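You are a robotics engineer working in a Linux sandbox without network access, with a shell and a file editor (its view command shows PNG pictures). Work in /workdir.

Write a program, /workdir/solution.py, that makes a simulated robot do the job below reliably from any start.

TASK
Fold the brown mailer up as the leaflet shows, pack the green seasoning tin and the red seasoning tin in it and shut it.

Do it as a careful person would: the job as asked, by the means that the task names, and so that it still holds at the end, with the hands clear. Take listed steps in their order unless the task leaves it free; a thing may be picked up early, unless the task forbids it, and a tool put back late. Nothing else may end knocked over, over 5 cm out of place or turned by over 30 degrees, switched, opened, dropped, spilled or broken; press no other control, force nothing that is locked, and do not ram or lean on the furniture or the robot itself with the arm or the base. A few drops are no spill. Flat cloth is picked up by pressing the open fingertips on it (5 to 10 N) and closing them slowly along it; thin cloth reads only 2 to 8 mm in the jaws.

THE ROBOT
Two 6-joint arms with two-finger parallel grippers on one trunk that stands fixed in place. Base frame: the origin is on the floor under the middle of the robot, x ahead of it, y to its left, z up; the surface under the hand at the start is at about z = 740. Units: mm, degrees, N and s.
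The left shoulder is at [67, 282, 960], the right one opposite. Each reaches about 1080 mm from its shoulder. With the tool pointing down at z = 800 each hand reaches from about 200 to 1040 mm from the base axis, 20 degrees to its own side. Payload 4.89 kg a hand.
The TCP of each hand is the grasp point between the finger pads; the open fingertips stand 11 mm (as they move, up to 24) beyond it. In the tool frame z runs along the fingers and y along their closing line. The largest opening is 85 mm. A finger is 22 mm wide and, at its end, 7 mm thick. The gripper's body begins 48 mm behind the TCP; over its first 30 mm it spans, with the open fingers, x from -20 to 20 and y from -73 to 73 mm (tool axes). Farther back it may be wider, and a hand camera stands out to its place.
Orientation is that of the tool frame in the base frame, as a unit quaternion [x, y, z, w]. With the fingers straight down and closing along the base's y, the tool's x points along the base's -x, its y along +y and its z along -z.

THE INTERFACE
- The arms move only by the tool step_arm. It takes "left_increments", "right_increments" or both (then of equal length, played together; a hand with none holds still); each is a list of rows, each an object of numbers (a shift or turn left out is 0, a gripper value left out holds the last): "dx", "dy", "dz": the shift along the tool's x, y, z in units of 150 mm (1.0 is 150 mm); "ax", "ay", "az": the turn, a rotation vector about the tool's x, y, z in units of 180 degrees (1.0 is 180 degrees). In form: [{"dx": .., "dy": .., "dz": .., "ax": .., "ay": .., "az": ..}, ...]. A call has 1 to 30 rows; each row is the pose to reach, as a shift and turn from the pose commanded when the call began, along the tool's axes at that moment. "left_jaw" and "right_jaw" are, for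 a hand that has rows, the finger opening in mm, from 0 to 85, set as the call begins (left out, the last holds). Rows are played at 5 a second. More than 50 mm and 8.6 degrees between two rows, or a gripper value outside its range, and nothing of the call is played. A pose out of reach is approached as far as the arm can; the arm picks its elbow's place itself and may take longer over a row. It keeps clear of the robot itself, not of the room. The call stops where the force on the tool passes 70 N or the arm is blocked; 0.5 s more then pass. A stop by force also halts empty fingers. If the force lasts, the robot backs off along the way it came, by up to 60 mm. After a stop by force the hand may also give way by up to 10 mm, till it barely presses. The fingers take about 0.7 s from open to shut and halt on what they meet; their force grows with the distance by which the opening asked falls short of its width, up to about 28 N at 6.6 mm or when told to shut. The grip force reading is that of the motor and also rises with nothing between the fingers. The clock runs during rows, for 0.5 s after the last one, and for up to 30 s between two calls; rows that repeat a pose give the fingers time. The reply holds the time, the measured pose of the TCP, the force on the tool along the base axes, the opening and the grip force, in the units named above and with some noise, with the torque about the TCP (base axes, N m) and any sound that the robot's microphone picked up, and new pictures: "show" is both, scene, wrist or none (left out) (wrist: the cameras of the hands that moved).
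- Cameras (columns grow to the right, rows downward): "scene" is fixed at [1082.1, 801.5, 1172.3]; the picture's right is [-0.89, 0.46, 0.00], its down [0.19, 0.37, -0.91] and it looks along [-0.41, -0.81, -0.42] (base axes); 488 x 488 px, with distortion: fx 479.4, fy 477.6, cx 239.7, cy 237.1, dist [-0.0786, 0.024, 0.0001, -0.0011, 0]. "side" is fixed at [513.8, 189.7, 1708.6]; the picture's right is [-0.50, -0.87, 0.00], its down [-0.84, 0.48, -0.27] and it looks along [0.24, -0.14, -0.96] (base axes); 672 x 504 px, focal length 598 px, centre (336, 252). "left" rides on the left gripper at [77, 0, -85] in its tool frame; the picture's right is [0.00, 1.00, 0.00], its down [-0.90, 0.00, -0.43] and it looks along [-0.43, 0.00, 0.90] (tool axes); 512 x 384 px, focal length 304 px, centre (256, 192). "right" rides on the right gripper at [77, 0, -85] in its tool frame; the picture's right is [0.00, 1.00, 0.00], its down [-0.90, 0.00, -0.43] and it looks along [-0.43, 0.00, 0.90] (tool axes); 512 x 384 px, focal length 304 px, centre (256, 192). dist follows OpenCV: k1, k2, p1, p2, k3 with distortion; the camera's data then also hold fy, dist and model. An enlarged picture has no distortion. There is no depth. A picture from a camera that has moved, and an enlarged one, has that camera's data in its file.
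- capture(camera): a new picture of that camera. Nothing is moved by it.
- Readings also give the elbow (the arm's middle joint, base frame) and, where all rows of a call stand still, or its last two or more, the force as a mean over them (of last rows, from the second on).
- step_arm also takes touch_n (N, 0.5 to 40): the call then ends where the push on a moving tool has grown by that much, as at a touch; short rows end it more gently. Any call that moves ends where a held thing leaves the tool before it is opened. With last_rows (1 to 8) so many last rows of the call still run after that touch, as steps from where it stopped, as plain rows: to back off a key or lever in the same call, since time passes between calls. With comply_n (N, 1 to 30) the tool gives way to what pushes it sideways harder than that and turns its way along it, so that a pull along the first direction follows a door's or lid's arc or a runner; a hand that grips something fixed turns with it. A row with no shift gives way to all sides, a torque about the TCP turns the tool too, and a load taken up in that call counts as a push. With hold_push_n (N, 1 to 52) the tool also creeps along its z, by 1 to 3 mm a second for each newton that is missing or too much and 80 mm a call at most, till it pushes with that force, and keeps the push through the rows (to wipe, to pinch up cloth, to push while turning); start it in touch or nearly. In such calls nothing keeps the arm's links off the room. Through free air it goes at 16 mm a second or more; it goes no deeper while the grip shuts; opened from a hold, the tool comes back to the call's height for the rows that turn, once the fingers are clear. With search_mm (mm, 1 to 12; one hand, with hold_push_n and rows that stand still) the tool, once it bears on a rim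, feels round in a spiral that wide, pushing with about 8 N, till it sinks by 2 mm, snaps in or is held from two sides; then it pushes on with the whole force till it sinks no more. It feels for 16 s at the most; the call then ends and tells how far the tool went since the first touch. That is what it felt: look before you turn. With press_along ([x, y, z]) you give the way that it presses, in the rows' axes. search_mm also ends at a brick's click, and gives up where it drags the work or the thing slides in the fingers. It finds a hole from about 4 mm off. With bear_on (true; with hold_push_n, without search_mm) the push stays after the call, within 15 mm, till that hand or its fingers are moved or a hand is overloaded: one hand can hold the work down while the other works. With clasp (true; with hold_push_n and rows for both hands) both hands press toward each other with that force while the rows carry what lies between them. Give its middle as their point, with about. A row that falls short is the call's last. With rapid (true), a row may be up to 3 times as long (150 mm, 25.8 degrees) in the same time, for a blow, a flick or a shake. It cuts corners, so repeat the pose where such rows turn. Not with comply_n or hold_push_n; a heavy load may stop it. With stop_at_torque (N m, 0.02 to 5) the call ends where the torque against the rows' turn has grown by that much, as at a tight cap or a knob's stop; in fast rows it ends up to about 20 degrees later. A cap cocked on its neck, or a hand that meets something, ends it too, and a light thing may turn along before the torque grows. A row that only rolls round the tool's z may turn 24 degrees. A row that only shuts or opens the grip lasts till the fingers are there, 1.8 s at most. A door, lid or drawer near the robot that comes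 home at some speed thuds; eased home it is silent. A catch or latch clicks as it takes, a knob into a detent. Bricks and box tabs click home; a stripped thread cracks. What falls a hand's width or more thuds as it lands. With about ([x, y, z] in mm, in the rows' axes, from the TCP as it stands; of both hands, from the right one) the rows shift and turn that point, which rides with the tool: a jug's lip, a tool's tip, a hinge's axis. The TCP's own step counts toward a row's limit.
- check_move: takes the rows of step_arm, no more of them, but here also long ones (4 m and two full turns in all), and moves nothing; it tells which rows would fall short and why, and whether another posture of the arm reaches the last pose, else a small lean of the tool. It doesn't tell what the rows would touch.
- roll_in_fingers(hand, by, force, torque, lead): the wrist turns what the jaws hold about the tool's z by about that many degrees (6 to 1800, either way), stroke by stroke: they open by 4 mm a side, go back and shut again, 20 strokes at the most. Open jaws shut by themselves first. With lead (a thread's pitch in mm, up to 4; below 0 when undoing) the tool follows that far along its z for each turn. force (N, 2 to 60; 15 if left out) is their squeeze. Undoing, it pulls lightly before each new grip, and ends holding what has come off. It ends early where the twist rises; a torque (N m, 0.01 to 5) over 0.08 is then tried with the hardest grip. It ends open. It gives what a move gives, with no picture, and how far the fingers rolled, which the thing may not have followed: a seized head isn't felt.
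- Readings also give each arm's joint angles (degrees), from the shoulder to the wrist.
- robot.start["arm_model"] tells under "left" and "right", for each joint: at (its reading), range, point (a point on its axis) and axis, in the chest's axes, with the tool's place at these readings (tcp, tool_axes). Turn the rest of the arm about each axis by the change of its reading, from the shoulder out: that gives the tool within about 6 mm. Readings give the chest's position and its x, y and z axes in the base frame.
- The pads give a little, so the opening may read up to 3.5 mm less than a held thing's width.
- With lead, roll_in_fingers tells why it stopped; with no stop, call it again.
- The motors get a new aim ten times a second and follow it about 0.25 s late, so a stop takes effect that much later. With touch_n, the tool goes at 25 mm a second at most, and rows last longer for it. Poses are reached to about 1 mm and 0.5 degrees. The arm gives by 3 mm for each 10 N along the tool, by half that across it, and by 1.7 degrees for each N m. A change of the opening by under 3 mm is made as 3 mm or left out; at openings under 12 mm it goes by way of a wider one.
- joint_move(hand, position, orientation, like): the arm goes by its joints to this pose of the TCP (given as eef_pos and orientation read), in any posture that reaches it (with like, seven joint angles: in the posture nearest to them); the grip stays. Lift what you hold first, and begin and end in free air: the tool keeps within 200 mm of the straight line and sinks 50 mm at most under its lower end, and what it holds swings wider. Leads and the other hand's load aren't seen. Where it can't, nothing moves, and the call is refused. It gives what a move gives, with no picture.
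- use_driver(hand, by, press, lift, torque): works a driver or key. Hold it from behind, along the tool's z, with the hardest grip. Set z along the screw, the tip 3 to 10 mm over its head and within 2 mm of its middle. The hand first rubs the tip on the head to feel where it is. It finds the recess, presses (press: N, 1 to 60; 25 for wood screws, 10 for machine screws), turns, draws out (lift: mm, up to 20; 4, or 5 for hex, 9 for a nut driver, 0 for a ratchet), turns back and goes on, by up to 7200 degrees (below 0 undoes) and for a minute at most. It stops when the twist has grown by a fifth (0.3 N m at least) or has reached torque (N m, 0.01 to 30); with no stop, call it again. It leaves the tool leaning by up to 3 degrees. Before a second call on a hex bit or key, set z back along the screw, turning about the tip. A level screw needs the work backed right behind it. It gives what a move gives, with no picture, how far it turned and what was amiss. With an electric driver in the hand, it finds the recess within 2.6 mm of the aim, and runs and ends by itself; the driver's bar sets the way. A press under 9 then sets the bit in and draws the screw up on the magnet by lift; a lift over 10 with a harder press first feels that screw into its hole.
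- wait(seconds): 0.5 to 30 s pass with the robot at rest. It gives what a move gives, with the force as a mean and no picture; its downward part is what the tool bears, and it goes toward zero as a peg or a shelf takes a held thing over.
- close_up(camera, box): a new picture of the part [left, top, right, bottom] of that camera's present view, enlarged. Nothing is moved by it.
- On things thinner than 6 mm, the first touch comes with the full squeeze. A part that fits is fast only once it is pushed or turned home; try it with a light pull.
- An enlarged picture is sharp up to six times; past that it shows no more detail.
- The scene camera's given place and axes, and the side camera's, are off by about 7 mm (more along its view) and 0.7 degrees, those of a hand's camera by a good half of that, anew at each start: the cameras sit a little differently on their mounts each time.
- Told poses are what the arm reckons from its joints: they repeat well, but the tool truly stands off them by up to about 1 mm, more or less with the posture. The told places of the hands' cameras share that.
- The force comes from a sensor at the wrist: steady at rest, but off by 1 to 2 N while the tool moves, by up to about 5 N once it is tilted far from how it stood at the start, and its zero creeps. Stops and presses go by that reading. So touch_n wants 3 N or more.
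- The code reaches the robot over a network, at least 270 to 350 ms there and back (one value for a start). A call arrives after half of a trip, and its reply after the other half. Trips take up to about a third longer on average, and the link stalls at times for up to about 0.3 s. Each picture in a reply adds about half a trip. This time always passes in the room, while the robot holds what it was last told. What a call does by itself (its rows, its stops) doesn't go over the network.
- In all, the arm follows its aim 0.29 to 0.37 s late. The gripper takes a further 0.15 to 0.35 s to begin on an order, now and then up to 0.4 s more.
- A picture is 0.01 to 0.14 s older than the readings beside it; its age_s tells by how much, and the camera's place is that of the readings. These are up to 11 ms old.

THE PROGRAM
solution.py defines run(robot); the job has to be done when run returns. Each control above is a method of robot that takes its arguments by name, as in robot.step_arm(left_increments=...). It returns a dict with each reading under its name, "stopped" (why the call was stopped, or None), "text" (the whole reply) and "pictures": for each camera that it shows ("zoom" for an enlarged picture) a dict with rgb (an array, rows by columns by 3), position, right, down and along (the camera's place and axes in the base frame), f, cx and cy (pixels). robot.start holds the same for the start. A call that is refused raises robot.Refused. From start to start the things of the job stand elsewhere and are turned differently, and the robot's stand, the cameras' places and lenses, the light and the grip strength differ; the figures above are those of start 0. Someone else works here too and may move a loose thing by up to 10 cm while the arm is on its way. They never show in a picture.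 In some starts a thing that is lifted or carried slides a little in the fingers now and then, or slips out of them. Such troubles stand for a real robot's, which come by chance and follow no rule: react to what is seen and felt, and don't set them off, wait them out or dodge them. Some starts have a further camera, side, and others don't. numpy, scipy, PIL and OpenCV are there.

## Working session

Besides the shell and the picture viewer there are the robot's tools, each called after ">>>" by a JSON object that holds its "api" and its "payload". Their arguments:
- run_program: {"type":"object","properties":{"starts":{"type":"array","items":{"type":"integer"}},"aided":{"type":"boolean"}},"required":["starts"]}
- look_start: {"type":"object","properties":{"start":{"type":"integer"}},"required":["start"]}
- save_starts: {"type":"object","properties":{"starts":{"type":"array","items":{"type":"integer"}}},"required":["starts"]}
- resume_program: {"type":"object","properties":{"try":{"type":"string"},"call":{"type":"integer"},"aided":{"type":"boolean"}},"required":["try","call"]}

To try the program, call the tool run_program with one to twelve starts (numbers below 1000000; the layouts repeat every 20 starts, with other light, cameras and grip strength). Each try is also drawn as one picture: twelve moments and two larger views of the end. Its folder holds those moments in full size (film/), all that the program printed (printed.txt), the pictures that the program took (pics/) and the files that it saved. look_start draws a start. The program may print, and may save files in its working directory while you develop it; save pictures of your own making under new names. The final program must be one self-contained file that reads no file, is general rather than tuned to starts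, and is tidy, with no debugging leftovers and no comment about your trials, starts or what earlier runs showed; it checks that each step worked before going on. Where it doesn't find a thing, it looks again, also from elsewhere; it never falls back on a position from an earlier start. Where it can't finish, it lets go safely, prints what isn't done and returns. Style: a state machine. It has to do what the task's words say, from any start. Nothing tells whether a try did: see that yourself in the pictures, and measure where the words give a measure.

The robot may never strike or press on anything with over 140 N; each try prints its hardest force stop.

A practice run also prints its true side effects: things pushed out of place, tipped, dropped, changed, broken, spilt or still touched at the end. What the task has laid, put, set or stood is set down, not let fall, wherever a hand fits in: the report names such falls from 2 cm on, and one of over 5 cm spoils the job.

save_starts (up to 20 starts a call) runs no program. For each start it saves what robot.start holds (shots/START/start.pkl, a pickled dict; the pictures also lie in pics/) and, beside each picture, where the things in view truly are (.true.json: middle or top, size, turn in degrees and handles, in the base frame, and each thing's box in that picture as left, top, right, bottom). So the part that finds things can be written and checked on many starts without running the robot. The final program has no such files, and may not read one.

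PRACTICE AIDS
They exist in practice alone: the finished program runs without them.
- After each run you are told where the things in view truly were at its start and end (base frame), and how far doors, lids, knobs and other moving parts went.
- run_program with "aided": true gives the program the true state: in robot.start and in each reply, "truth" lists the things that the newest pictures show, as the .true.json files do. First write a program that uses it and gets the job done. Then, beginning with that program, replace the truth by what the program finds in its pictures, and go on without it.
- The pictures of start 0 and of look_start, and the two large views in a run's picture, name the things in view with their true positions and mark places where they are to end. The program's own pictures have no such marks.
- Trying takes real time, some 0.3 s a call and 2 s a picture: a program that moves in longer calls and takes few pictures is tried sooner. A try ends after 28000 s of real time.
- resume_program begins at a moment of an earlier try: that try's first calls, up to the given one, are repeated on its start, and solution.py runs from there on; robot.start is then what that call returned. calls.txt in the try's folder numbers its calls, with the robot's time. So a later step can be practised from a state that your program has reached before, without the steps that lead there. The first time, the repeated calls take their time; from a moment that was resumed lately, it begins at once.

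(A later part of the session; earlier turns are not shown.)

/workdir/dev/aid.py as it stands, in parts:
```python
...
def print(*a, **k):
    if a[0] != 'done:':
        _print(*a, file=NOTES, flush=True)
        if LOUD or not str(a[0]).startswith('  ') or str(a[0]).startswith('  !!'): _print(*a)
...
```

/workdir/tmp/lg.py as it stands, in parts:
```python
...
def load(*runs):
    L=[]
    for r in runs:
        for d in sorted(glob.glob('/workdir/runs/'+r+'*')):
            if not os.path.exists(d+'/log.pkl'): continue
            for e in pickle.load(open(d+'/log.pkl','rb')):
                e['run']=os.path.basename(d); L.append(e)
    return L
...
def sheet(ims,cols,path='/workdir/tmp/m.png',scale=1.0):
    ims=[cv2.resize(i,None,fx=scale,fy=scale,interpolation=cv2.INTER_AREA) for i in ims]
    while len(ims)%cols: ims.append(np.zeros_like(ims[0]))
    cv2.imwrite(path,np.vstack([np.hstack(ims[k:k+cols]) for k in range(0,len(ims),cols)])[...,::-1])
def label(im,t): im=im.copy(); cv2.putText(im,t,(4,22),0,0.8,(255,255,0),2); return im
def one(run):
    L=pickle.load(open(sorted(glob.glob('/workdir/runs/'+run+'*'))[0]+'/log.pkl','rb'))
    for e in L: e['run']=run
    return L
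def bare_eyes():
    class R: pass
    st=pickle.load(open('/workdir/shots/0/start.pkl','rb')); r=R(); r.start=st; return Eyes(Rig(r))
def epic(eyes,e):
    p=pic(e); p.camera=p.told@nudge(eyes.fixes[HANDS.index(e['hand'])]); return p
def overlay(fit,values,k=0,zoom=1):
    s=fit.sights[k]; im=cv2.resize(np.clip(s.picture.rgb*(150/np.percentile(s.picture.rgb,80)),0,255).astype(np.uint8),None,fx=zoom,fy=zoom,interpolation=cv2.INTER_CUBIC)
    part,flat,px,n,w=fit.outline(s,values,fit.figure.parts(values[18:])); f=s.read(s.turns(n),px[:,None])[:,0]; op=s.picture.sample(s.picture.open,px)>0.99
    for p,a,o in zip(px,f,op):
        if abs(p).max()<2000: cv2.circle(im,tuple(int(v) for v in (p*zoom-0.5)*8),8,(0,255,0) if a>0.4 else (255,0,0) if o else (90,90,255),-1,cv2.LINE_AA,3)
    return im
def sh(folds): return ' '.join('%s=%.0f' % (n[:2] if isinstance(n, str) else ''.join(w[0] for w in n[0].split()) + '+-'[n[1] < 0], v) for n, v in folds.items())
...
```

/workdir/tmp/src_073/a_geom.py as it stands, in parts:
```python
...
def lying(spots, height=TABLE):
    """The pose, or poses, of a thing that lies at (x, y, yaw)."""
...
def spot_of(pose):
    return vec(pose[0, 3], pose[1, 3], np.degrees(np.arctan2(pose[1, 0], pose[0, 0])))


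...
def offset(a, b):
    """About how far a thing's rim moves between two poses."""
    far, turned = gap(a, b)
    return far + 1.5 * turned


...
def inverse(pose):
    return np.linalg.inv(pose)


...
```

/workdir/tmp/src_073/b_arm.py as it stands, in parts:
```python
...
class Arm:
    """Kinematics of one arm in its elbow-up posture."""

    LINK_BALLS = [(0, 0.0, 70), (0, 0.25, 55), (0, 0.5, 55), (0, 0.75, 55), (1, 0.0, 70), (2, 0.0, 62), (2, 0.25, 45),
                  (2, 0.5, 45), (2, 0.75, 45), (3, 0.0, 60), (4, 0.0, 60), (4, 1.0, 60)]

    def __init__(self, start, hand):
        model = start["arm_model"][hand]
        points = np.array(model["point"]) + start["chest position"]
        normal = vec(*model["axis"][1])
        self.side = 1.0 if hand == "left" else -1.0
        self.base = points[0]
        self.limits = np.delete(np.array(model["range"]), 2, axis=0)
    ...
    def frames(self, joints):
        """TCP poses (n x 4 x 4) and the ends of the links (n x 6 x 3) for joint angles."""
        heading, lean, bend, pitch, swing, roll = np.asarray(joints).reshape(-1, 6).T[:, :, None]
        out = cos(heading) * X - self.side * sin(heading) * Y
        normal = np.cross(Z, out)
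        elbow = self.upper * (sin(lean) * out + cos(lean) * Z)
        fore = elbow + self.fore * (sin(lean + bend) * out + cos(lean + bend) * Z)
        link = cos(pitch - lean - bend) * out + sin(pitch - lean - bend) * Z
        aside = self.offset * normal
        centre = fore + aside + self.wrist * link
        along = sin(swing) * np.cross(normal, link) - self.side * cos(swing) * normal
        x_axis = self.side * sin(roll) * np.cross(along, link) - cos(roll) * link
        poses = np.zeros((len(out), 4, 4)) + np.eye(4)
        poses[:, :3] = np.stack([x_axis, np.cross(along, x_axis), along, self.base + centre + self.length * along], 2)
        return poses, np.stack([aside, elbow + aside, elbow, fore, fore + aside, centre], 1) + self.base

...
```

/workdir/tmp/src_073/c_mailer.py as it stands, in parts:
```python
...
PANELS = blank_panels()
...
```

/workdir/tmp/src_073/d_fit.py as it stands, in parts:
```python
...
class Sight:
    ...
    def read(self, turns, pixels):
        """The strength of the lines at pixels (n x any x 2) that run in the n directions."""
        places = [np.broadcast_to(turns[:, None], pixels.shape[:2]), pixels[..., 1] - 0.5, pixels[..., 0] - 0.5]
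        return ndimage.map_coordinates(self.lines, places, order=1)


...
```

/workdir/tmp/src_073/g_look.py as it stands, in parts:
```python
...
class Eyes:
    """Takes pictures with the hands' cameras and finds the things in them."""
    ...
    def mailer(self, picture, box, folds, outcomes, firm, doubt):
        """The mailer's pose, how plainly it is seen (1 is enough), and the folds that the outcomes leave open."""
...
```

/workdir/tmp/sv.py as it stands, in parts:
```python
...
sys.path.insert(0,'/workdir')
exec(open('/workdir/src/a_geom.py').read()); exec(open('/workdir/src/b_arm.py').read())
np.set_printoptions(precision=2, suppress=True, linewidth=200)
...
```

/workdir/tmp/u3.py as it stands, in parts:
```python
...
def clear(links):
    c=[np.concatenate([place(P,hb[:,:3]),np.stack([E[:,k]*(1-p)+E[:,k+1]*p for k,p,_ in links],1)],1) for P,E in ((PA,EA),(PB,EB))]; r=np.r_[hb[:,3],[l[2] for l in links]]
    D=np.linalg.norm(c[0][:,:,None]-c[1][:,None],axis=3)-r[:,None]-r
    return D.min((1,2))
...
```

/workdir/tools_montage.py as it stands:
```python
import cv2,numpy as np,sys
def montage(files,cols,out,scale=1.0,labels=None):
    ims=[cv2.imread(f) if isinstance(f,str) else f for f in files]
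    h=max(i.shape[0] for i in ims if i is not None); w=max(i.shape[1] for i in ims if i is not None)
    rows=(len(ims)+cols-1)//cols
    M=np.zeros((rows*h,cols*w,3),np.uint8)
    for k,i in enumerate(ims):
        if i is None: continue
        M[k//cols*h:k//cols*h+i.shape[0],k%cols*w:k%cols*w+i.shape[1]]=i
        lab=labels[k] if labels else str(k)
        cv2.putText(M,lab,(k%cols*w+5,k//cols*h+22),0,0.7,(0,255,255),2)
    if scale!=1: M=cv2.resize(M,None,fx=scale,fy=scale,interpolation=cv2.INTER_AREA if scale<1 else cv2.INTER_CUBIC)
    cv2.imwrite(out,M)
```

```bash
cd /workdir && python3 - <<'E'
s=open('src/b_arm.py').read()
s=s.replace("""    LINK_BALLS = [(0, 0.0, 70), (0, 0.25, 55), (0, 0.5, 55), (0, 0.75, 55), (1, 0.0, 70), (2, 0.0, 62), (2, 0.25, 45),
                  (2, 0.5, 45), (2, 0.75, 45), (3, 0.0, 60), (4, 0.0, 60), (4, 1.0, 60)]""","""    LINK_BALLS = [(0, 0.0, 70), (0, 0.25, 60), (0, 0.5, 60), (0, 0.75, 62), (1, 0.17, 92), (2, 0.0, 62), (2, 0.25, 55),
                  (2, 0.5, 55), (2, 0.75, 50), (3, 0.0, 60), (4, 0.0, 60), (4, 1.0, 60)]""")
s=s.replace("""        return poses, np.stack([aside, elbow + aside, elbow, fore, fore + aside, centre], 1) + self.base""","""        return poses, np.stack([1.35 * aside, elbow + 1.35 * aside, elbow, fore, fore + aside, centre], 1) + self.base""")
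open('src/b_arm.py','w').write(s)
E
sed -i '/^v0=np.array(\[60/,$d' tmp/u3.py; cat >> tmp/u3.py <<'E'
d=clear(Arm.LINK_BALLS); print('now',np.percentile(d[hit],[0,10,50,90,99,100]),d[-3:],np.sort(d[hit])[-8:])
E
OMP_NUM_THREADS=1 python3 tmp/u3.py; cat src/d_fit.py
```

```text
now [-48.7 -34.1 -20.2  -5.7  10.2  49.3] [-38.3 -29.3  -8.2] [ 4.1  5.3  7.2  8.4 11.1 14.7 17.  49.3]


# ---------------------------------------------------------------- fitting a thing's edges to pictures

class Sight:
    """The sharp lines of an image, sorted by their direction. Soft ones, like the wood's grain, are left out."""

    TURNS = 12

    def __init__(self, picture, image, grain):
        self.picture = picture
        image = image.reshape(image.shape[:2] + (-1,)).astype(np.float32)
        fine = image - cv2.GaussianBlur(image, (0, 0), 3).reshape(image.shape)
        down, right = np.gradient(fine, axis=(0, 1))
        ys, xs = np.mgrid[-7:8, -7:8]
        self.lines = np.zeros((self.TURNS,) + image.shape[:2], np.float32)
        for index, angle in enumerate(np.arange(self.TURNS) * 180 / self.TURNS):
            across, along = xs * cos(angle) + ys * sin(angle), ys * cos(angle) - xs * sin(angle)
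            streak = np.exp(-along ** 2 / 20 - across ** 2).astype(np.float32)
            slope = (right * cos(angle) + down * sin(angle)).astype(np.float32)
            steady = cv2.filter2D(slope, -1, streak / streak.sum()).reshape(image.shape)
            energy = (steady ** 2).sum(2) + 0.3 * cv2.filter2D((slope ** 2).sum(2), -1, streak / streak.sum())
            energy = cv2.GaussianBlur(energy, (0, 0), 1.0)
            level = np.log(energy + max(grain ** 2, 1.5 * np.median(energy[picture.open])))
            self.lines[index] = np.tanh(np.maximum(level - cv2.GaussianBlur(level, (0, 0), 4), 0) / 0.7) * picture.open

    def turns(self, normals):
        return np.round(np.arctan2(normals[:, 1], normals[:, 0]) / np.pi * self.TURNS).astype(int) % self.TURNS

    def read(self, turns, pixels):
        """The strength of the lines at pixels (n x any x 2) that run in the n directions."""
        places = [np.broadcast_to(turns[:, None], pixels.shape[:2]), pixels[..., 1] - 0.5, pixels[..., 0] - 0.5]
        return ndimage.map_coordinates(self.lines, places, order=1)


def along_outline(corners, spacing):
    """Points on an outline, and the directions out of it there."""
    corners = np.c_[corners, np.zeros(len(corners))]
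    winding = np.sign(np.cross(corners, np.roll(corners, -1, 0))[:, 2].sum())
    points, outs = [], []
    for a, b in zip(corners, np.roll(corners, -1, 0)):
        count = round(np.linalg.norm(b - a) / spacing)
        points += [a + (b - a) * (k + 0.5) / count for k in range(count)]
        outs += [np.cross(unit(b - a), Z) * winding for _ in range(count)]
    return np.array(points).reshape(-1, 3), np.array(outs).reshape(-1, 3)


class MailerFigure:
    """The mailer's cut edges, creases and slots. Its parts are the panels, and its joints are their creases."""

    NAMES = list(PANELS)

    def __init__(self):
        self.labels = np.full((1200, 1200), -1, np.int32)
        for index, name in enumerate(self.NAMES):
            cv2.fillPoly(self.labels, [np.round((np.array(PANELS[name][3]) + 300) * 2).astype(np.int32)], index)
        self.parents = np.array([self.NAMES.index(PANELS[name][0] or name) for name in self.NAMES])
        rows = []
        for index, name in enumerate(self.NAMES):
            points, outs = along_outline(PANELS[name][3], 6)
            for point, out, beyond in zip(points, outs, self.label(points + outs)):
                if beyond < 0 or self.parents[beyond] != index:
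                    rows.append((index, point + CARD / 2 * Z, out, index and beyond == self.parents[index]))
        rows += [(0, vec(86 * a, y * b, 1.2 * CARD), X, False) for a in SIDES for b in SIDES for y in (20, 25, 31, 36)]
        self.part, self.points, self.outs, self.crease = (np.array(column) for column in zip(*rows))
        self.crease = self.crease.astype(bool)

    def label(self, points):
        cells = np.clip((points[..., :2] + 300) * 2 + 0.5, 0, 1199).astype(int)
        return self.labels[cells[..., 1], cells[..., 0]]

    def parts(self, joints):
        return np.array(list(panel_poses(dict(zip(self.NAMES[1:], joints))).values()))

    def edges(self, parts, eye):
        """What an eye sees: the part of each point, its flat place, the edge's direction and its weight."""
        own, parent = parts[self.part], parts[self.parents[self.part]]
        points = (own[:, :3, :3] @ self.points[..., None])[..., 0] + own[:, :3, 3]
        view = ((eye - points)[:, None] @ own[:, :3, :3])[:, 0]
        beside = (parent[:, None, :3, 2] @ own[:, :3, :3])[:, 0]
        hollow = (view[:, 2] > 0) & ((view * beside).sum(1) > 0)
        corner = (Z + beside) / np.maximum(1 + beside[:, 2:], 0.8) * np.where(hollow, 1.0, -0.85)[:, None]
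        face = np.outer(np.sign(view[:, 2]) * ((view * self.outs).sum(1) < 0), Z)
        flat = self.points + CARD / 2 * np.where(self.crease[:, None], corner, face)
        weights = np.where(self.crease, (beside[:, 2] < 0.8) * np.where(hollow, 0.4, 0.8), 1.0)
        backs = inverse(parts)
        ends, starts = place(backs, points), place(backs, eye[None])
        part = (CARD / 2 - starts[..., 2]) / (ends[..., 2] - starts[..., 2] + 1e-9)
        indices = np.arange(len(parts))[:, None]
        hit = (self.label(starts + (ends - starts) * np.clip(part, 0, 1)[..., None]) == indices) & (part > 0)
        hit &= (part < 1 - 1.5 / np.linalg.norm(view, axis=1)) & (indices != self.part)
        seen = (weights > 0) & ~hit.any(0)
        return self.part[seen], flat[seen], np.cross(Z, self.outs)[seen], weights[seen]


class Slab:
    """The outline of a flat rigid thing, as it stands out from what is around it, and maybe a label on its top."""

    def __init__(self, size, radius, label=None):
        self.height = size[2]
        self.points, self.outs = along_outline(rounded(*size[:2], radius), 4)
        self.label = along_outline(rounded(*label, 0.1), 4) if label else (np.zeros((0, 3)), np.zeros((0, 3)))

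    def parts(self, joints):
        return np.eye(4)[None]

    def edges(self, parts, eye):
        far = ((eye - self.points) * self.outs).sum(1) < 0
        points = np.vstack([self.points + np.outer(far * self.height, Z), self.label[0] + self.height * Z])
        outs = np.vstack([self.outs, self.label[1]])
        return np.zeros(len(points), int), points, np.cross(Z, outs), np.ones(len(points))


def nudge(values):
    """The pose of a small shift and turn."""
    pose = shift(values[:3])
    pose[:3, :3] = Rotation.from_rotvec(np.radians(values[3:6])).as_matrix()
    return pose


class Fit:
    """Lays a figure over the lines of some sights.

    Its values are six changes of the pose, six of each hand's camera, and the figure's joints. Each is expected
    within its spread of where it begins.
    """

    MISS = 0.25

    def __init__(self, sights, figure, pose, joints, spreads):
        self.sights, self.figure, self.base = sights, figure, pose
        self.expected, self.spreads = np.r_[np.zeros(18), joints], np.asarray(spreads, float)

    def pose(self, values):
        return self.base @ nudge(values)

    def viewer(self, sight, values):
        """The camera, seen from the thing."""
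        first = 6 + 6 * HANDS.index(sight.picture.hand)
        return inverse(self.pose(values)) @ sight.picture.camera @ nudge(values[first:first + 6])

    def outline(self, sight, values, parts):
        """The visible edge points, with their pixels, the edges' normals in the picture and their weights."""
        camera = self.viewer(sight, values)
        part, flat, tangents, weights = self.figure.edges(parts, camera[:3, 3])
        both = sight.picture.pixels(place(parts[part], np.stack([flat, flat + tangents], 1)), camera)
        run = both[:, 1] - both[:, 0]
        length = np.linalg.norm(run, axis=1) + 1e-9
        weights = weights * np.minimum(length / np.median(length), 1) if len(part) else weights
        return part, flat, both[:, 0], run[:, ::-1] * (1, -1) / length[:, None], weights

    def evidence(self, values):
        """For each part of the figure: how much of its edges is in sight, and how much of that is found."""
        parts = self.figure.parts(values[18:])
        shown, found = np.zeros((2, len(parts)))
        for sight in self.sights:
            part, _, pixels, normals, weights = self.outline(sight, values, parts)
            weights = weights * (sight.picture.sample(sight.picture.open, pixels) > 0.99)
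            shown += np.bincount(part, weights, len(parts))
            found += np.bincount(part, weights * sight.read(sight.turns(normals), pixels[:, None])[:, 0], len(parts))
        return shown, found

    def quality(self, values, least):
        """The share of the visible edges that is found, of at least so many points."""
        shown, found = self.evidence(values)
        return found.sum() / max(shown.sum(), least)

    def merit(self, values):
        shown, found = self.evidence(values)
        doubt = ((values - self.expected)[6:] / np.maximum(self.spreads[6:], 1e-6)) ** 2
        return found.sum() - self.MISS * shown.sum() - 0.3 * doubt.sum()

    def settle(self, values, widths, rigid=False):
        """Pull the edges onto the lines within ever smaller widths (pixels)."""
        free = np.flatnonzero(self.spreads[:18] if rigid else self.spreads)
        values, expected, offsets = values.copy(), np.r_[values[:6], self.expected[6:]], np.arange(-9.0, 10.0)
        for width in widths:
            parts = self.figure.parts(values[18:])
            trials = values + 0.05 * np.eye(len(values))[free]
            shapes = [self.figure.parts(trial[18:]) if index >= 18 else parts for index, trial in zip(free, trials)]
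            stiffness = np.diag(self.spreads[free] ** -2.0)
            pull = stiffness @ (expected - values)[free]
            for sight in self.sights:
                part, flat, pixels, normals, weights = self.outline(sight, values, parts)
                window = np.exp(-0.5 * (offsets / width) ** 2)
                near = sight.read(sight.turns(normals), pixels[:, None] + offsets[:, None] * normals[:, None]) ** 2 * window
                weights = weights * near.sum(1) / (near.sum(1) + 0.6) / (3 + width ** 2) / 3
                moved = [sight.picture.pixels(place(shape[part], flat[:, None])[:, 0], self.viewer(sight, trial))
                         for shape, trial in zip(shapes, trials)]
                slopes = ((np.array(moved) - pixels) * normals).sum(2) / 0.05
                stiffness += slopes * weights @ slopes.T
                pull += slopes @ (weights * (near @ offsets) / (near.sum(1) + 1e-6)) * (1 + 1.5 / width ** 2)
            values[free] += np.linalg.solve(stiffness, pull)
        return values

    def sweep(self, values, index, angles):
        """The best of some angles for one joint."""
        trials = np.tile(values, (len(angles), 1))
        trials[:, index] = angles
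        return max([values, *trials], key=self.merit)

    def elsewhere(self, joints, reach, swing, count):
        """The likeliest places of the thing after it has been pushed over the table."""
        sight, parts = self.sights[0], self.figure.parts(joints)
        camera = self.viewer(sight, self.expected)
        part, flat, tangents, weights = self.figure.edges(parts, camera[:3, 3])
        pick = slice(None, None, len(part) // 170 + 1)
        pairs, weights = place(parts[part], np.stack([flat, flat + tangents], 1))[pick], weights[pick]
        cell = 7 * np.linalg.norm(camera[:3, 3]) / sight.picture.f
        wide = (ndimage.maximum_filter(sight.lines, (1, 7, 7)) - 1.6 * self.MISS) * sight.picture.open
        steps, yaws = np.arange(-(reach // cell), reach // cell + 1) * cell, np.arange(-swing, swing + 1, 3)
        shifts = np.stack(np.meshgrid(steps, steps, [0], indexing="ij"), -1).reshape(-1, 1, 3)
        scores = []
        for yaw in yaws:
            turned = place(turn(Z, yaw), pairs)
            run = np.diff(sight.picture.pixels(turned, camera), axis=1)[:, 0]
            at = np.clip(sight.picture.pixels(turned[:, 0] + shifts, camera), 0, vec(*wide.shape[:0:-1]) - 1)
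            scores.append(wide[sight.turns(run[:, ::-1] * (1, -1)), at[..., 1].astype(int), at[..., 0].astype(int)])
        scores = np.reshape(np.array(scores) @ weights, (len(yaws), len(steps), len(steps)))
        peaks = np.argwhere(scores == ndimage.maximum_filter(scores, 3))
        peaks = peaks[np.argsort(-scores[tuple(peaks.T)])[:count]]
        return [vec(steps[a], steps[b], 0, 0, 0, yaws[yaw]) for yaw, a, b in peaks]

    def locate(self, joints, doubt):
        """Find the thing's pose for these joints. The greater the doubt, the farther off it is sought."""
        still = np.r_[np.zeros(18), joints]
        found = [self.settle(still, widths, rigid=True) for widths in ((2, 2, 1.5), (4, 3, 2, 1.5))]
        for pose in self.elsewhere(joints, 130 + 40 * doubt, min(39 * (1 + doubt), 180), 5):
            found.append(self.settle(np.r_[pose, still[6:]], (4, 3, 2, 1.5), rigid=True))
        return max(found, key=lambda values: self.merit(values) - min(np.linalg.norm(values[:6]) / 3, 4))
```

```bash
cd /workdir && cat >> tmp/u3.py <<'E'
def model(v): return [(0,0,70)]+[(0,p,v[0]) for p in (.25,.5,.7)]+[(0,v[1]/400,v[2]),(1,v[3]/180,v[4]),(2,0,62),(2,.25,55),(2,.5,55),(2,.75,50),(3,0,60),(4,0,60),(4,1,60)]
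v0=np.array([60,370,65,60,72.]); w=np.r_[np.ones(len(hit)-3),3,3,3]; w[697]=0
def res(v):
    d=clear(model(v)); return np.r_[w*np.where(hit,np.where(d>0,2*d,0.4*d),0.2*np.minimum(d,0)),0.3*(v-v0)]
v=least_squares(res,v0).x; print(v,np.round(model(v),2).tolist()[3:6]); d=clear(model(v)); print(np.percentile(d[hit],[0,10,50,90,99,100]),d[-3:],np.sort(d[hit])[-8:])
E
OMP_NUM_THREADS=1 python3 tmp/u3.py
cat > tmp/u4.py <<'E'
import sys; sys.path.insert(0,'/workdir/tmp')
from lg import *
FULL = {n: 'brown mailer ' + ({'front': 'front wall', 'back': 'back wall', 'lid': 'lid', 'tuck': 'tuck flap'}.get(n) or ('left ', 'right ')[n[1] > 0] + {'outer': 'outer wall', 'top': 'wall top', 'inner': 'inner wall', 'wing': 'lid wing'}.get(n[0], n[0])) for n in PANELS if n != 'floor'}
eyes=bare_eyes(); cache={}
def entry(run,call):
    if run not in cache: cache[run]=one(run)
    return [e for e in cache[run] if e['call']==call][0]
def again(e,args=None):
    s=e['seen'][0]; eyes.fixes,eyes.doubt=s['fixes'].copy(),s['doubt'].copy(); return eyes.mailer(epic(eyes,e),*(args or s['args']))
def truth(e): return {n:t['now'] for n,f in FULL.items() for t in e['truth'] or [] if t['name']==f}
if __name__=='__main__':
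    ims=[]
    for a in sys.argv[1:]:
        run,call=a.split(':'); e=entry(run,int(call)); r=again(e); print(a,'%.2f'%r[1],sh(r[2]),'| true',sh({n:v for n,v in truth(e).items() if n in r[2]}))
        ims.append(label(overlay(*Eyes.last,zoom=1.5),a))
    sheet(ims,2)
E
OMP_NUM_THREADS=1 python3 tmp/u4.py 073_start25:167 073_start32:154 073_start32:179 073_start38:462
```

```text
now [-48.7 -34.1 -20.2  -5.7  10.2  49.3] [-38.3 -29.3  -8.2] [ 4.1  5.3  7.2  8.4 11.1 14.7 17.  49.3]
[ 55.6 357.4  77.8  42.3  71.6] [[0.0, 0.7, 55.6], [0.0, 0.89, 77.8], [1.0, 0.23, 71.56]]
[-48.7 -33.  -19.5  -4.9   8.6  49.3] [ 0.1  0.4 -6.1] [ 2.   3.   5.3  7.6  9.1 14.7 17.  49.3]
073_start25:167 1.16 fr=81 fe-=-3 fe+=-3 | true fr=15 fe+=0
073_start32:154 1.32 tu=16 | true tu=6
073_start32:179 1.31 ba=13 li=-18 tu=19 be-=-11 be+=-9 | true ba=-0 li=0 be-=0 be+=0
073_start38:462 1.24 li=-12 tu=55 | true li=-20 tu=69
```

View /workdir/tmp/m.png

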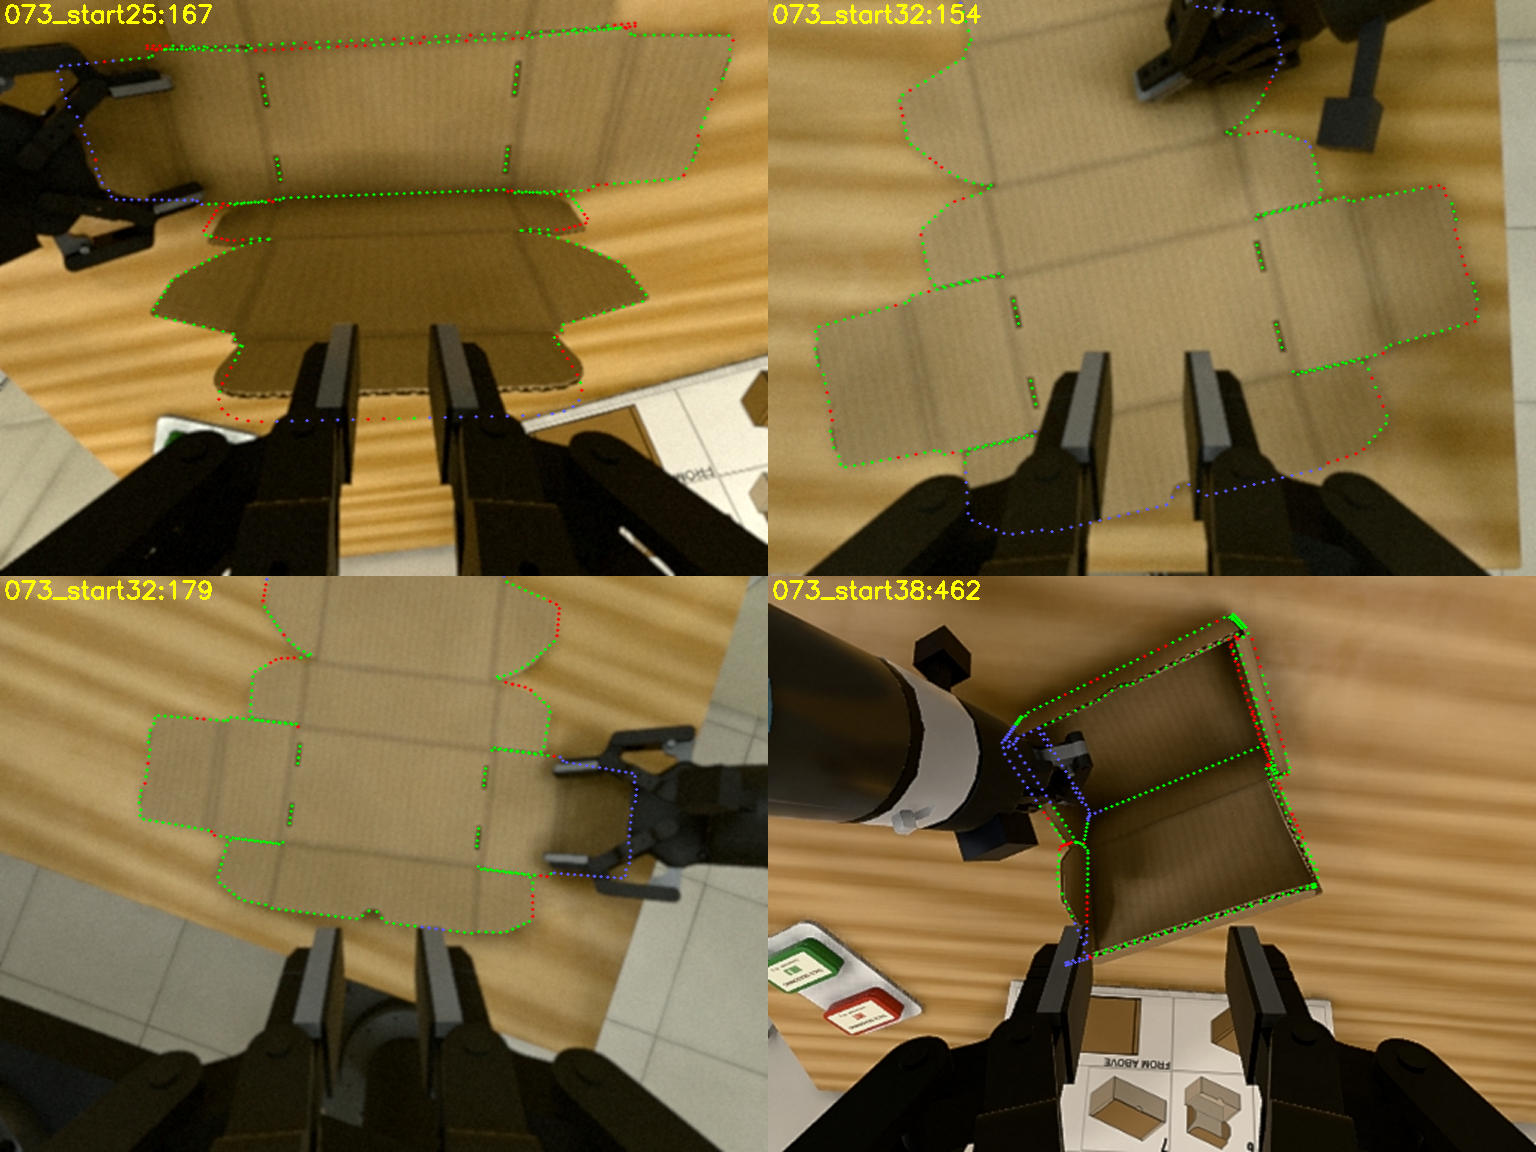

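```bash
cd /workdir && python3 - <<'E'
s=open('src/b_arm.py').read()
s=s.replace("""    LINK_BALLS = [(0, 0.0, 70), (0, 0.25, 60), (0, 0.5, 60), (0, 0.75, 62), (1, 0.17, 92), (2, 0.0, 62), (2, 0.25, 55),
                  (2, 0.5, 55), (2, 0.75, 50), (3, 0.0, 60), (4, 0.0, 60), (4, 1.0, 60)]""","""    LINK_BALLS = [(0, 0.0, 70), (0, 0.25, 57), (0, 0.5, 57), (0, 0.7, 57), (0, 0.89, 80), (1, 0.23, 74), (2, 0.0, 62),
                  (2, 0.25, 55), (2, 0.5, 55), (2, 0.75, 50), (3, 0.0, 60), (4, 0.0, 60), (4, 1.0, 60)]""")
open('src/b_arm.py','w').write(s)
E
cat > tmp/u5.py <<'E'
import sys; sys.path.insert(0,'/workdir/tmp')
from u4 import *
from collections import defaultdict
P=defaultdict(list); F=defaultdict(list)
for d in sorted(glob.glob('/workdir/runs/'+sys.argv[1]+'*')):
    run=os.path.basename(d); L=one(run); S=sorted((c,pickle.loads(v)[0]) for c,v in pickle.load(open(d+'/saved.pkl','rb')).items())
    for e in L:
        if e['what']!='mailer': continue
        k=max([0]+[k for c,k in S if c<e['call']]); s=e['seen'][0]; r=s['result']; t=[t for t in e['truth'] or [] if t['name']=='brown mailer']
        if k>2 and r[1]>0.8:
            if t:
                er=spot_of(inverse(lying((*t[0]['centre'][:2],t[0]['yaw'])))@r[0]); P[k].append((np.linalg.norm(er[:2]),abs(er[2]),run[9:]+':%d'%e['call']))
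            else: P[k].append((np.nan,np.nan,''))
            for n,v in r[2].items():
                tr=truth(e); F[k,n if isinstance(n,str) else n[0]].append((v-tr[n] if n in tr else np.nan,run[9:]+':%d'%e['call']))
for k in sorted(P):
    a=np.array([p[:2] for p in P[k]]); ok=~np.isnan(a[:,0])
    print(k,len(a),ok.sum(),*( [np.percentile(a[ok,0],[50,90,100]),'%.1f'%a[ok,1].max(),[(p[2],round(p[0])) for p in P[k] if p[0]>3.5][:8]] if ok.any() else []))
for k in sorted(F,key=lambda k:k[0]):
    b=[(c,round(v)) for v,c in F[k] if abs(v)>4]
    if b: print(k,len(F[k]),sum(np.isfinite([v for v,c in F[k]])),b[:8])
E
OMP_NUM_THREADS=1 python3 tmp/u5.py 073
```

```text
3 39 39 [1.2 2.8 3.1] 0.7 []
4 43 43 [1.1 2.4 3.5] 0.7 []
5 46 46 [1.2 2.  2.3] 0.6 []
6 60 60 [1.6 2.6 3.6] 0.8 [('30:214', 4)]
7 27 27 [2.1 2.9 4.4] 1.1 [('27:232', 4), ('30:224', 4)]
8 16 16 [1.6 2.3 2.6] 0.7 []
9 16 16 [1.6 2.2 2.6] 0.7 []
10 18 18 [1.4 2.  2.2] 0.5 []
11 16 16 [1.4 2.1 3.8] 0.6 [('37:295', 4)]
12 31 31 [2.2 3.2 3.5] 0.9 [('30:336', 4)]
13 17 17 [1.8 2.7 3.5] 0.6 []
14 29 29 [1.4 2.5 3.7] 0.7 [('24:350', 4)]
15 33 33 [1.7 3.1 3.7] 0.7 [('24:351', 4), ('36:410', 4)]
16 24 24 [1.4 3.2 3.4] 1.0 []
17 33 33 [2.1 3.2 4.2] 0.9 [('30:411', 4), ('36:490', 4)]
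18 31 31 [1.4 2.8 3.6] 0.8 [('30:435', 4)]
19 22 22 [2.2 2.9 3.1] 0.9 []
20 13 13 [1.8 2.8 3.1] 0.9 []
21 18 18 [1.6 2.3 2.4] 0.8 []
(4, 'tuck') 12 12 [('32:154', 10)]
(5, 'back') 15 15 [('31:206', -6), ('32:179', 13), ('32:195', 11), ('32:211', 11), ('32:226', 11), ('36:153', 8), ('39:161', -4)]
(5, 'lid') 15 15 [('25:160', -4), ('31:206', 9), ('32:179', -18), ('32:195', -15), ('32:211', -16), ('32:226', -16), ('36:153', -14), ('39:161', 7)]
(5, 'tuck') 15 11 [('25:160', -8), ('36:153', -4), ('39:161', -11)]
(5, 'back ear') 30 25 [('25:160', 7), ('25:160', 9), ('27:170', 19), ('27:170', 18), ('30:174', 9), ('30:174', 6), ('32:179', -11), ('32:179', -9)]
(6, 'front') 12 12 [('25:167', 66), ('31:216', 58)]
(7, 'back') 8 8 [('36:194', 5)]
(9, 'back') 8 8 [('36:217', 7)]
(13, 'front ear') 9 2 [('20:296', 7)]
(16, 'lid') 9 9 [('30:391', 5)]
(17, 'lid') 9 9 [('30:424', 4), ('36:517', 6)]
(18, 'lid') 11 11 [('38:462', 8), ('38:476', 6), ('38:489', 5), ('38:503', 5)]
(18, 'tuck') 11 11 [('38:462', -14), ('38:476', -11), ('38:489', -10), ('38:503', -11)]
(21, 'tuck') 6 6 [('20:527', -5), ('24:550', -6), ('27:521', -6), ('36:672', 24), ('37:584', -6), ('39:495', -6)]
```

```bash
cd /workdir && cut -c1-200 runs/073_start30/notes.txt | grep -v "ERR \[\|^NOT" | sed -n '1,2p;/#336/,$p' | tail -42; grep -h heard runs/073*/notes.txt | sed 's/^ *[0-9]* //' | sort | uniq -c; ls runs/073_start30/film runs/073_start30/pics | tail -40 | tr '\n' ' '; cat v.py
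```

```text
  park [ 775.  -425.   156.6] (450,-25,-75)r+33 l-33 l-33 (525,-50,-90)l-56 r+34 r+55 l-63 l-52 l-63 r+55 r+49 (425,-75,-90)r+45 l-40
  #22 145s 777,244,-55 
  #336 1517s 523,-51,-88 be-=101
    346 mailer q1.38 fe-=95()
  #346 1597s 519,-52,-88 fe-=95
    360 mailer q1.42 t-=-4() i-=17()
  #360 1674s 519,-53,-88 i-=17 t-=-4
    376 ['heard: click, click']
    380 mailer q1.16 o-=90() t-=97() i-=89(85)
  #380 1790s 515,-52,-88 be-=90 fe-=90 i-=86 t-=94 o-=90
    391 mailer q1.19 li=6(1) w-=104()
  #391 1888s 514,-53,-88 li=6 w-=104
    404 mailer q0.94 
    411 mailer q0.93 
    421 mailer q0.90 li=2(1) w+=97(98)
    424 mailer q0.96 li=5(1) w+=97()
  #424 2045s 515,-50,-88 w+=97
    426 mailer q0.83 
    428 mailer q0.94 
    435 mailer q1.09 li=5(4) tu=68(70)
  #435 2096s 515,-50,-88 tu=68
    479 held_tin q2.31 [ 0.2  1.4 -2.   0.3 -0.   0. ]
  #480 2236s 425,-75,-89 
trouble (pack the green tin): the right hand was stopped: stopped in row 15 (right hand): the force on the tool changed by as much as was asked; the commanded pose now lies on the row's line, as far a
    509 held_tin q2.33 [ 0.2  0.7 -1.6  0.5  0.1  0.2]
  #510 2335s 421,-73,-89 
trouble (pack the green tin): the right hand was stopped: stopped in row 14 (right hand): the force on the tool changed by as much as was asked; the commanded pose now lies on the row's line, as far a
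    522 mailer q1.19  prior off 43 
  #524 2385s 403,-107,-87 
trouble (pack the green tin): neither hand can move the thing on
  #526 2388s 403,-107,-87 
trouble (pack the green tin): neither hand can move the thing on
     16 ['heard: click, click']
502_right.json 502_right.png 519_right.json 519_right.png 520_right.json 520_right.png 522_right.json 522_right.png 524_right.json 524_right.png 533_left.json 533_left.png 534_right.json 534_right.png 547_right.json 547_right.png 550_right.json 550_right.png 553_right.json 553_right.png 555_right.json 555_right.png 564_left.json 564_left.png 565_right.json 565_right.png 578_right.json 578_right.png 581_right.json 581_right.png 583_right.json 583_right.png 584_right.json 584_right.png 586_right.json 586_right.png 588_right.json 588_right.png 595_right.json 595_right.png import sys,glob,os
from tools_montage import montage
run=sorted(glob.glob('runs/*'))[-1] if len(sys.argv)<2 or sys.argv[1]=='-' else sorted(glob.glob('runs/'+sys.argv[1]+'*'))[-1]
pat=sys.argv[2] if len(sys.argv)>2 else 'zoom'
cols=int(sys.argv[3]) if len(sys.argv)>3 else 4
sc=float(sys.argv[4]) if len(sys.argv)>4 else 0.7
f=sorted(glob.glob(run+'/pics/*'+pat+'*.png')+glob.glob(run+'/*'+pat+'*.png'))
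if len(sys.argv)>5: f=eval('f['+sys.argv[5]+']')
if os.path.exists('tmp/m.png'): os.remove('tmp/m.png')
montage(f,min(cols,len(f)),'tmp/m.png',sc,[os.path.basename(x)[:-4] for x in f]); print(run,len(f))
```

```bash
cd /workdir && ls runs/073_start30/pics | grep png | awk -F_ '$1>=474 && $1<=524' | tr '\n' ' '; python3 - <<'E'
import sys; sys.path.insert(0,'/workdir/tmp')
from u4 import *
ims=[]
for e in one('073_start30'):
    if e['call'] in (478,479,489,508,509,522): ims.append(label(rgb(e),'%d %s'%(e['call'],e['what']))); print(e['call'],e['what'],e['pose'][:3,3],sh({k:v for k,v in truth(e).items() if k[0] in('wing','l','t')}))
sheet(ims,3)
E
sed -n '476,484p;506,526p' runs/073_start30/calls.txt | tr '\n' ';'
```

```text
474_right.png 477_right.png 479_right.png 481_right.png 488_right.png 498_right.png 502_right.png 519_right.png 520_right.png 522_right.png 524_right.png 478 mailer [ 512.7  -42.9 1035.1] li=3 tu=70 w-=101 w+=98
479 held_tin [352.9 -75.  857. ] li=3 tu=70 w-=101 w+=98
508 mailer [ 512.2  -41.5 1035.2] li=4 tu=70 w-=101 w+=98
509 held_tin [351.8 -73.4 857.5] li=4 tu=70 w-=101 w+=98
522 mailer [429.8 -74.7 988.8] li=3 tu=70 w-=101 w+=98
476 1467.8 s step_arm;477 1469.2 s step_arm;478 1469.5 s capture;479 1470.8 s capture;480 1477.3 s step_arm;481 1482.8 s step_arm;482 1484.2 s step_arm;483 1492.2 s step_arm;484 1497.5 s step_arm;506 1560.7 s step_arm;507 1562.1 s step_arm;508 1562.4 s capture;509 1563.7 s capture;510 1569.9 s step_arm;511 1575.4 s step_arm;512 1576.8 s step_arm;513 1584.5 s step_arm;514 1590.7 s step_arm;515 1592.0 s step_arm;516 1595.1 s step_arm;517 1597.3 s step_arm;518 1599.7 s step_arm;519 1601.6 s step_arm;520 1607.2 s step_arm;521 1608.7 s step_arm;522 1609.0 s capture;523 1612.5 s step_arm;524 1612.8 s capture;525 1616.0 s step_arm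;526 1616.3 s capture;
```

View /workdir/tmp/m.png

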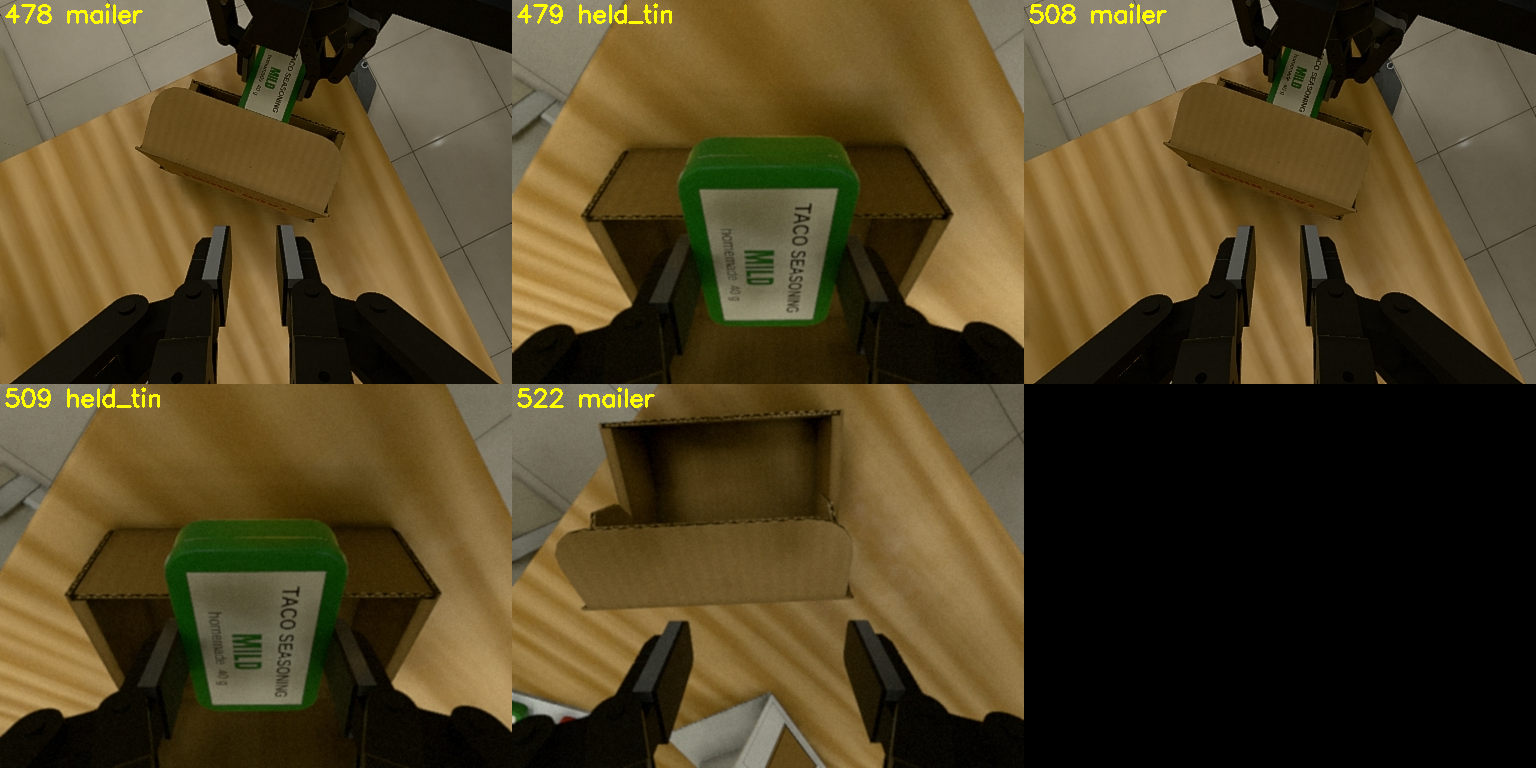

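```bash
cd /workdir && sed -n '424,436p' runs/073_start30/calls.txt | tr '\n' ';'; echo; grep -h "li=.*tu=[5-7]" runs/073*/notes.txt | grep mailer; python3 - <<'E'
import sys; sys.path.insert(0,'/workdir/tmp')
from u4 import *
for e in one('073_start34'):
    if e['call']<40: print(e['call'],e['what'],[ (t['name'][:6],t['centre'][:2],t['yaw']) for t in e['truth'] or [] if t['name'] in('prep board','seasoning tin')],[spot_of(s['result'][0]) for s in e.get('seen',[]) if s['name']=='board'])
for d in sorted(glob.glob('/workdir/runs/073*')):
    out=[]
    for e in one(os.path.basename(d)):
        for s in e.get('seen',[]):
            if s['name']=='board' and offset(s['args'][0],s['result'][0])>15: out.append(('b',e['call'],round(offset(s['args'][0],s['result'][0]))))
            if s['name']=='mailer' and offset(s['args'][0],s['result'][0])>27: out.append(('m',e['call'],round(offset(s['args'][0],s['result'][0]))))
            if s['name']=='tin' and offset(s['args'][1],s['result'][0])>12: out.append(('t',e['call'],round(offset(s['args'][1],s['result'][0]))))
    print(d[-2:],out)
E
```

```text
424 1322.4 s capture;425 1326.0 s step_arm;426 1326.2 s capture;427 1329.6 s step_arm;428 1330.0 s capture;429 1334.3 s step_arm;430 1336.2 s step_arm;431 1338.9 s step_arm;432 1341.1 s step_arm;433 1342.4 s step_arm;434 1345.8 s step_arm;435 1346.1 s capture;436 1352.2 s step_arm;
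    431 mailer q1.36 li=-19(-19) tu=68(69)
    457 mailer q1.39 li=-18(-19) tu=67(69)
    419 mailer q1.25 li=-20(-19) tu=69(69)
    435 mailer q1.09 li=5(4) tu=68(70)
    545 mailer q1.28 li=-18(-19) tu=66(68)
    470 mailer q1.45 li=-21(-20) tu=72(69)
    462 mailer q1.24 li=-12(-20) tu=55(69)
    476 mailer q1.25 li=-14(-20) tu=58(69)
    489 mailer q1.26 li=-15(-20) tu=58(69)
    503 mailer q1.30 li=-15(-20) tu=58(69)
    398 mailer q1.13 li=-20(-19) tu=71(69)
4 survey [('season', [664.0, -176.0], -173.0), ('season', [677.0, -275.0], -173.0), ('prep b', [670.0, -225.0], -173.0)] []
6 survey [('season', [664.0, -176.0], -173.0), ('season', [677.0, -275.0], -173.0), ('prep b', [670.0, -225.0], -173.0)] []
8 survey [('season', [664.0, -176.0], -173.0), ('season', [677.0, -275.0], -173.0), ('prep b', [670.0, -225.0], -173.0)] []
10 survey [('season', [664.0, -176.0], -173.0), ('season', [677.0, -275.0], -173.0)] []
12 survey [('season', [664.0, -176.0], -173.0), ('season', [677.0, -275.0], -173.0)] []
14 survey [('season', [664.0, -176.0], -173.0), ('season', [677.0, -275.0], -173.0)] []
17 mailer [('season', [664.0, -176.0], -173.0), ('season', [677.0, -275.0], -173.0)] []
20 board [('season', [664.0, -176.0], -173.0), ('season', [677.0, -275.0], -173.0), ('prep b', [670.0, -225.0], -173.0)] [array([ 666.7, -220. ,    7.4])]
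22 board [('season', [664.0, -176.0], -173.0), ('season', [677.0, -275.0], -173.0), ('prep b', [670.0, -225.0], -173.0)] [array([ 674. , -298.7,    7.2])]
24 board [('season', [664.0, -176.0], -173.0), ('season', [677.0, -275.0], -173.0), ('prep b', [670.0, -225.0], -173.0)] [array([ 666.6, -221. ,    7.4])]
26 board [('season', [664.0, -176.0], -173.0), ('season', [677.0, -275.0], -173.0), ('prep b', [670.0, -225.0], -173.0)] [array([ 668.7, -219.4,    7.4])]
34 board [('season', [723.0, -429.0], -172.0), ('season', [737.0, -528.0], -172.0), ('prep b', [732.0, -479.0], -173.0)] [array([ 729.2, -484.9,    7.4])]
39 mailer [('season', [723.0, -429.0], -172.0), ('season', [737.0, -528.0], -172.0)] []
20 [('m', 45, 46), ('m', 61, 77), ('t', 442, 185), ('t', 470, 185)]
24 [('b', 31, 23), ('t', 467, 185), ('t', 492, 185)]
25 []
27 [('m', 46, 28), ('m', 59, 29), ('t', 431, 185), ('t', 458, 186)]
30 [('m', 58, 30), ('t', 466, 185), ('m', 522, 43)]
31 [('b', 34, 34), ('b', 47, 28), ('b', 59, 17), ('b', 73, 16)]
32 []
34 [('b', 22, 79), ('b', 24, 78)]
36 [('t', 559, 185), ('t', 575, 39), ('t', 601, 185)]
37 [('b', 28, 17), ('t', 485, 184), ('t', 515, 186)]
38 []
39 [('m', 52, 29), ('t', 408, 185), ('t', 435, 185)]
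```

```bash
cd /workdir && python3 - <<'E'
import sys; sys.path.insert(0,'/workdir/tmp')
from u4 import *
print([(e['call'],int(truth(e)['tuck'])) for e in one('073_start30') if 'tuck' in truth(e) and e['call']>150])
for e in one('073_start20'):
    if 33<e['call']<75 and e['what']=='mailer': print(e['call'],spot_of(e['seen'][0]['args'][0]),spot_of(e['seen'][0]['result'][0]))
E
sed -n '36,62p' runs/073_start20/calls.txt | tr '\n' ';'; sed -n '346,380p' runs/073_start30/calls.txt | tr '\n' ';' | sed 's/ s step_arm//g'
```

```text
[(174, 19), (183, 65), (191, 60), (193, 60), (199, 60), (203, 60), (214, 60), (224, 71), (232, 60), (236, 60), (238, 60), (251, 60), (252, 60), (259, 60), (260, 60), (270, 60), (273, 60), (275, 60), (277, 60), (287, 60), (289, 60), (291, 60), (323, 60), (327, 60), (336, 59), (337, 59), (346, 59), (348, 59), (360, 59), (361, 59), (380, 59), (383, 59), (391, 59), (404, 59), (407, 59), (411, 59), (421, 59), (424, 59), (426, 59), (428, 59), (435, 69), (445, 69), (448, 69), (465, 69), (466, 69), (478, 69), (479, 69), (492, 69), (508, 69), (509, 69), (522, 69), (524, 69), (526, 69), (527, 69), (529, 69), (538, 69)]
37 [ 786.1  200.  -154.4] [ 783.6  199.3 -154.4]
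45 [ 656.7   89.4 -107.2] [ 640.3  100.7 -124.5]
48 [ 640.3  100.7 -124.5] [ 642.1  100.  -124.7]
50 [ 642.1  100.  -124.7] [ 640.4  100.  -124.6]
61 [541.3  -7.6 -69. ] [529.8  22.6 -98.7]
63 [529.8  22.6 -98.7] [527.9  16.6 -98.8]
65 [527.9  16.6 -98.8] [530.6  20.8 -98.8]
74 [525. -25. -60.] [519.3 -29.3 -62. ]
36 119.3 s step_arm;37 119.6 s capture;38 125.4 s step_arm;39 128.2 s step_arm;40 135.3 s step_arm;41 138.4 s step_arm;42 139.7 s step_arm;43 141.1 s step_arm;44 143.4 s step_arm;45 143.8 s capture;46 151.6 s step_arm;47 153.0 s step_arm;48 153.3 s capture;49 158.8 s step_arm;50 159.1 s capture;51 164.9 s step_arm;52 167.5 s step_arm;53 174.5 s step_arm;54 175.9 s step_arm;55 182.8 s step_arm;56 190.6 s step_arm;57 192.1 s step_arm;58 193.5 s step_arm;59 196.1 s step_arm;60 197.5 s step_arm;61 197.8 s capture;62 204.5 s step_arm;346 1095.8 s capture;347 1099.4;348 1099.7 s capture;349 1105.4;350 1106.7;351 1108.7;352 1110.8;353 1113.0;354 1115.3;355 1120.8;356 1123.1;357 1124.2;358 1128.9;359 1130.2;360 1130.5 s capture;361 1133.2 s capture;362 1139.0;363 1140.1;364 1144.0;365 1147.0;366 1150.7;367 1152.5;368 1154.3;369 1156.2;370 1157.7;371 1159.3;372 1161.0;373 1162.5;374 1165.3;375 1166.5;376 1170.6;377 1174.4;378 1176.1;379 1180.8;380 1181.1 s capture;
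```

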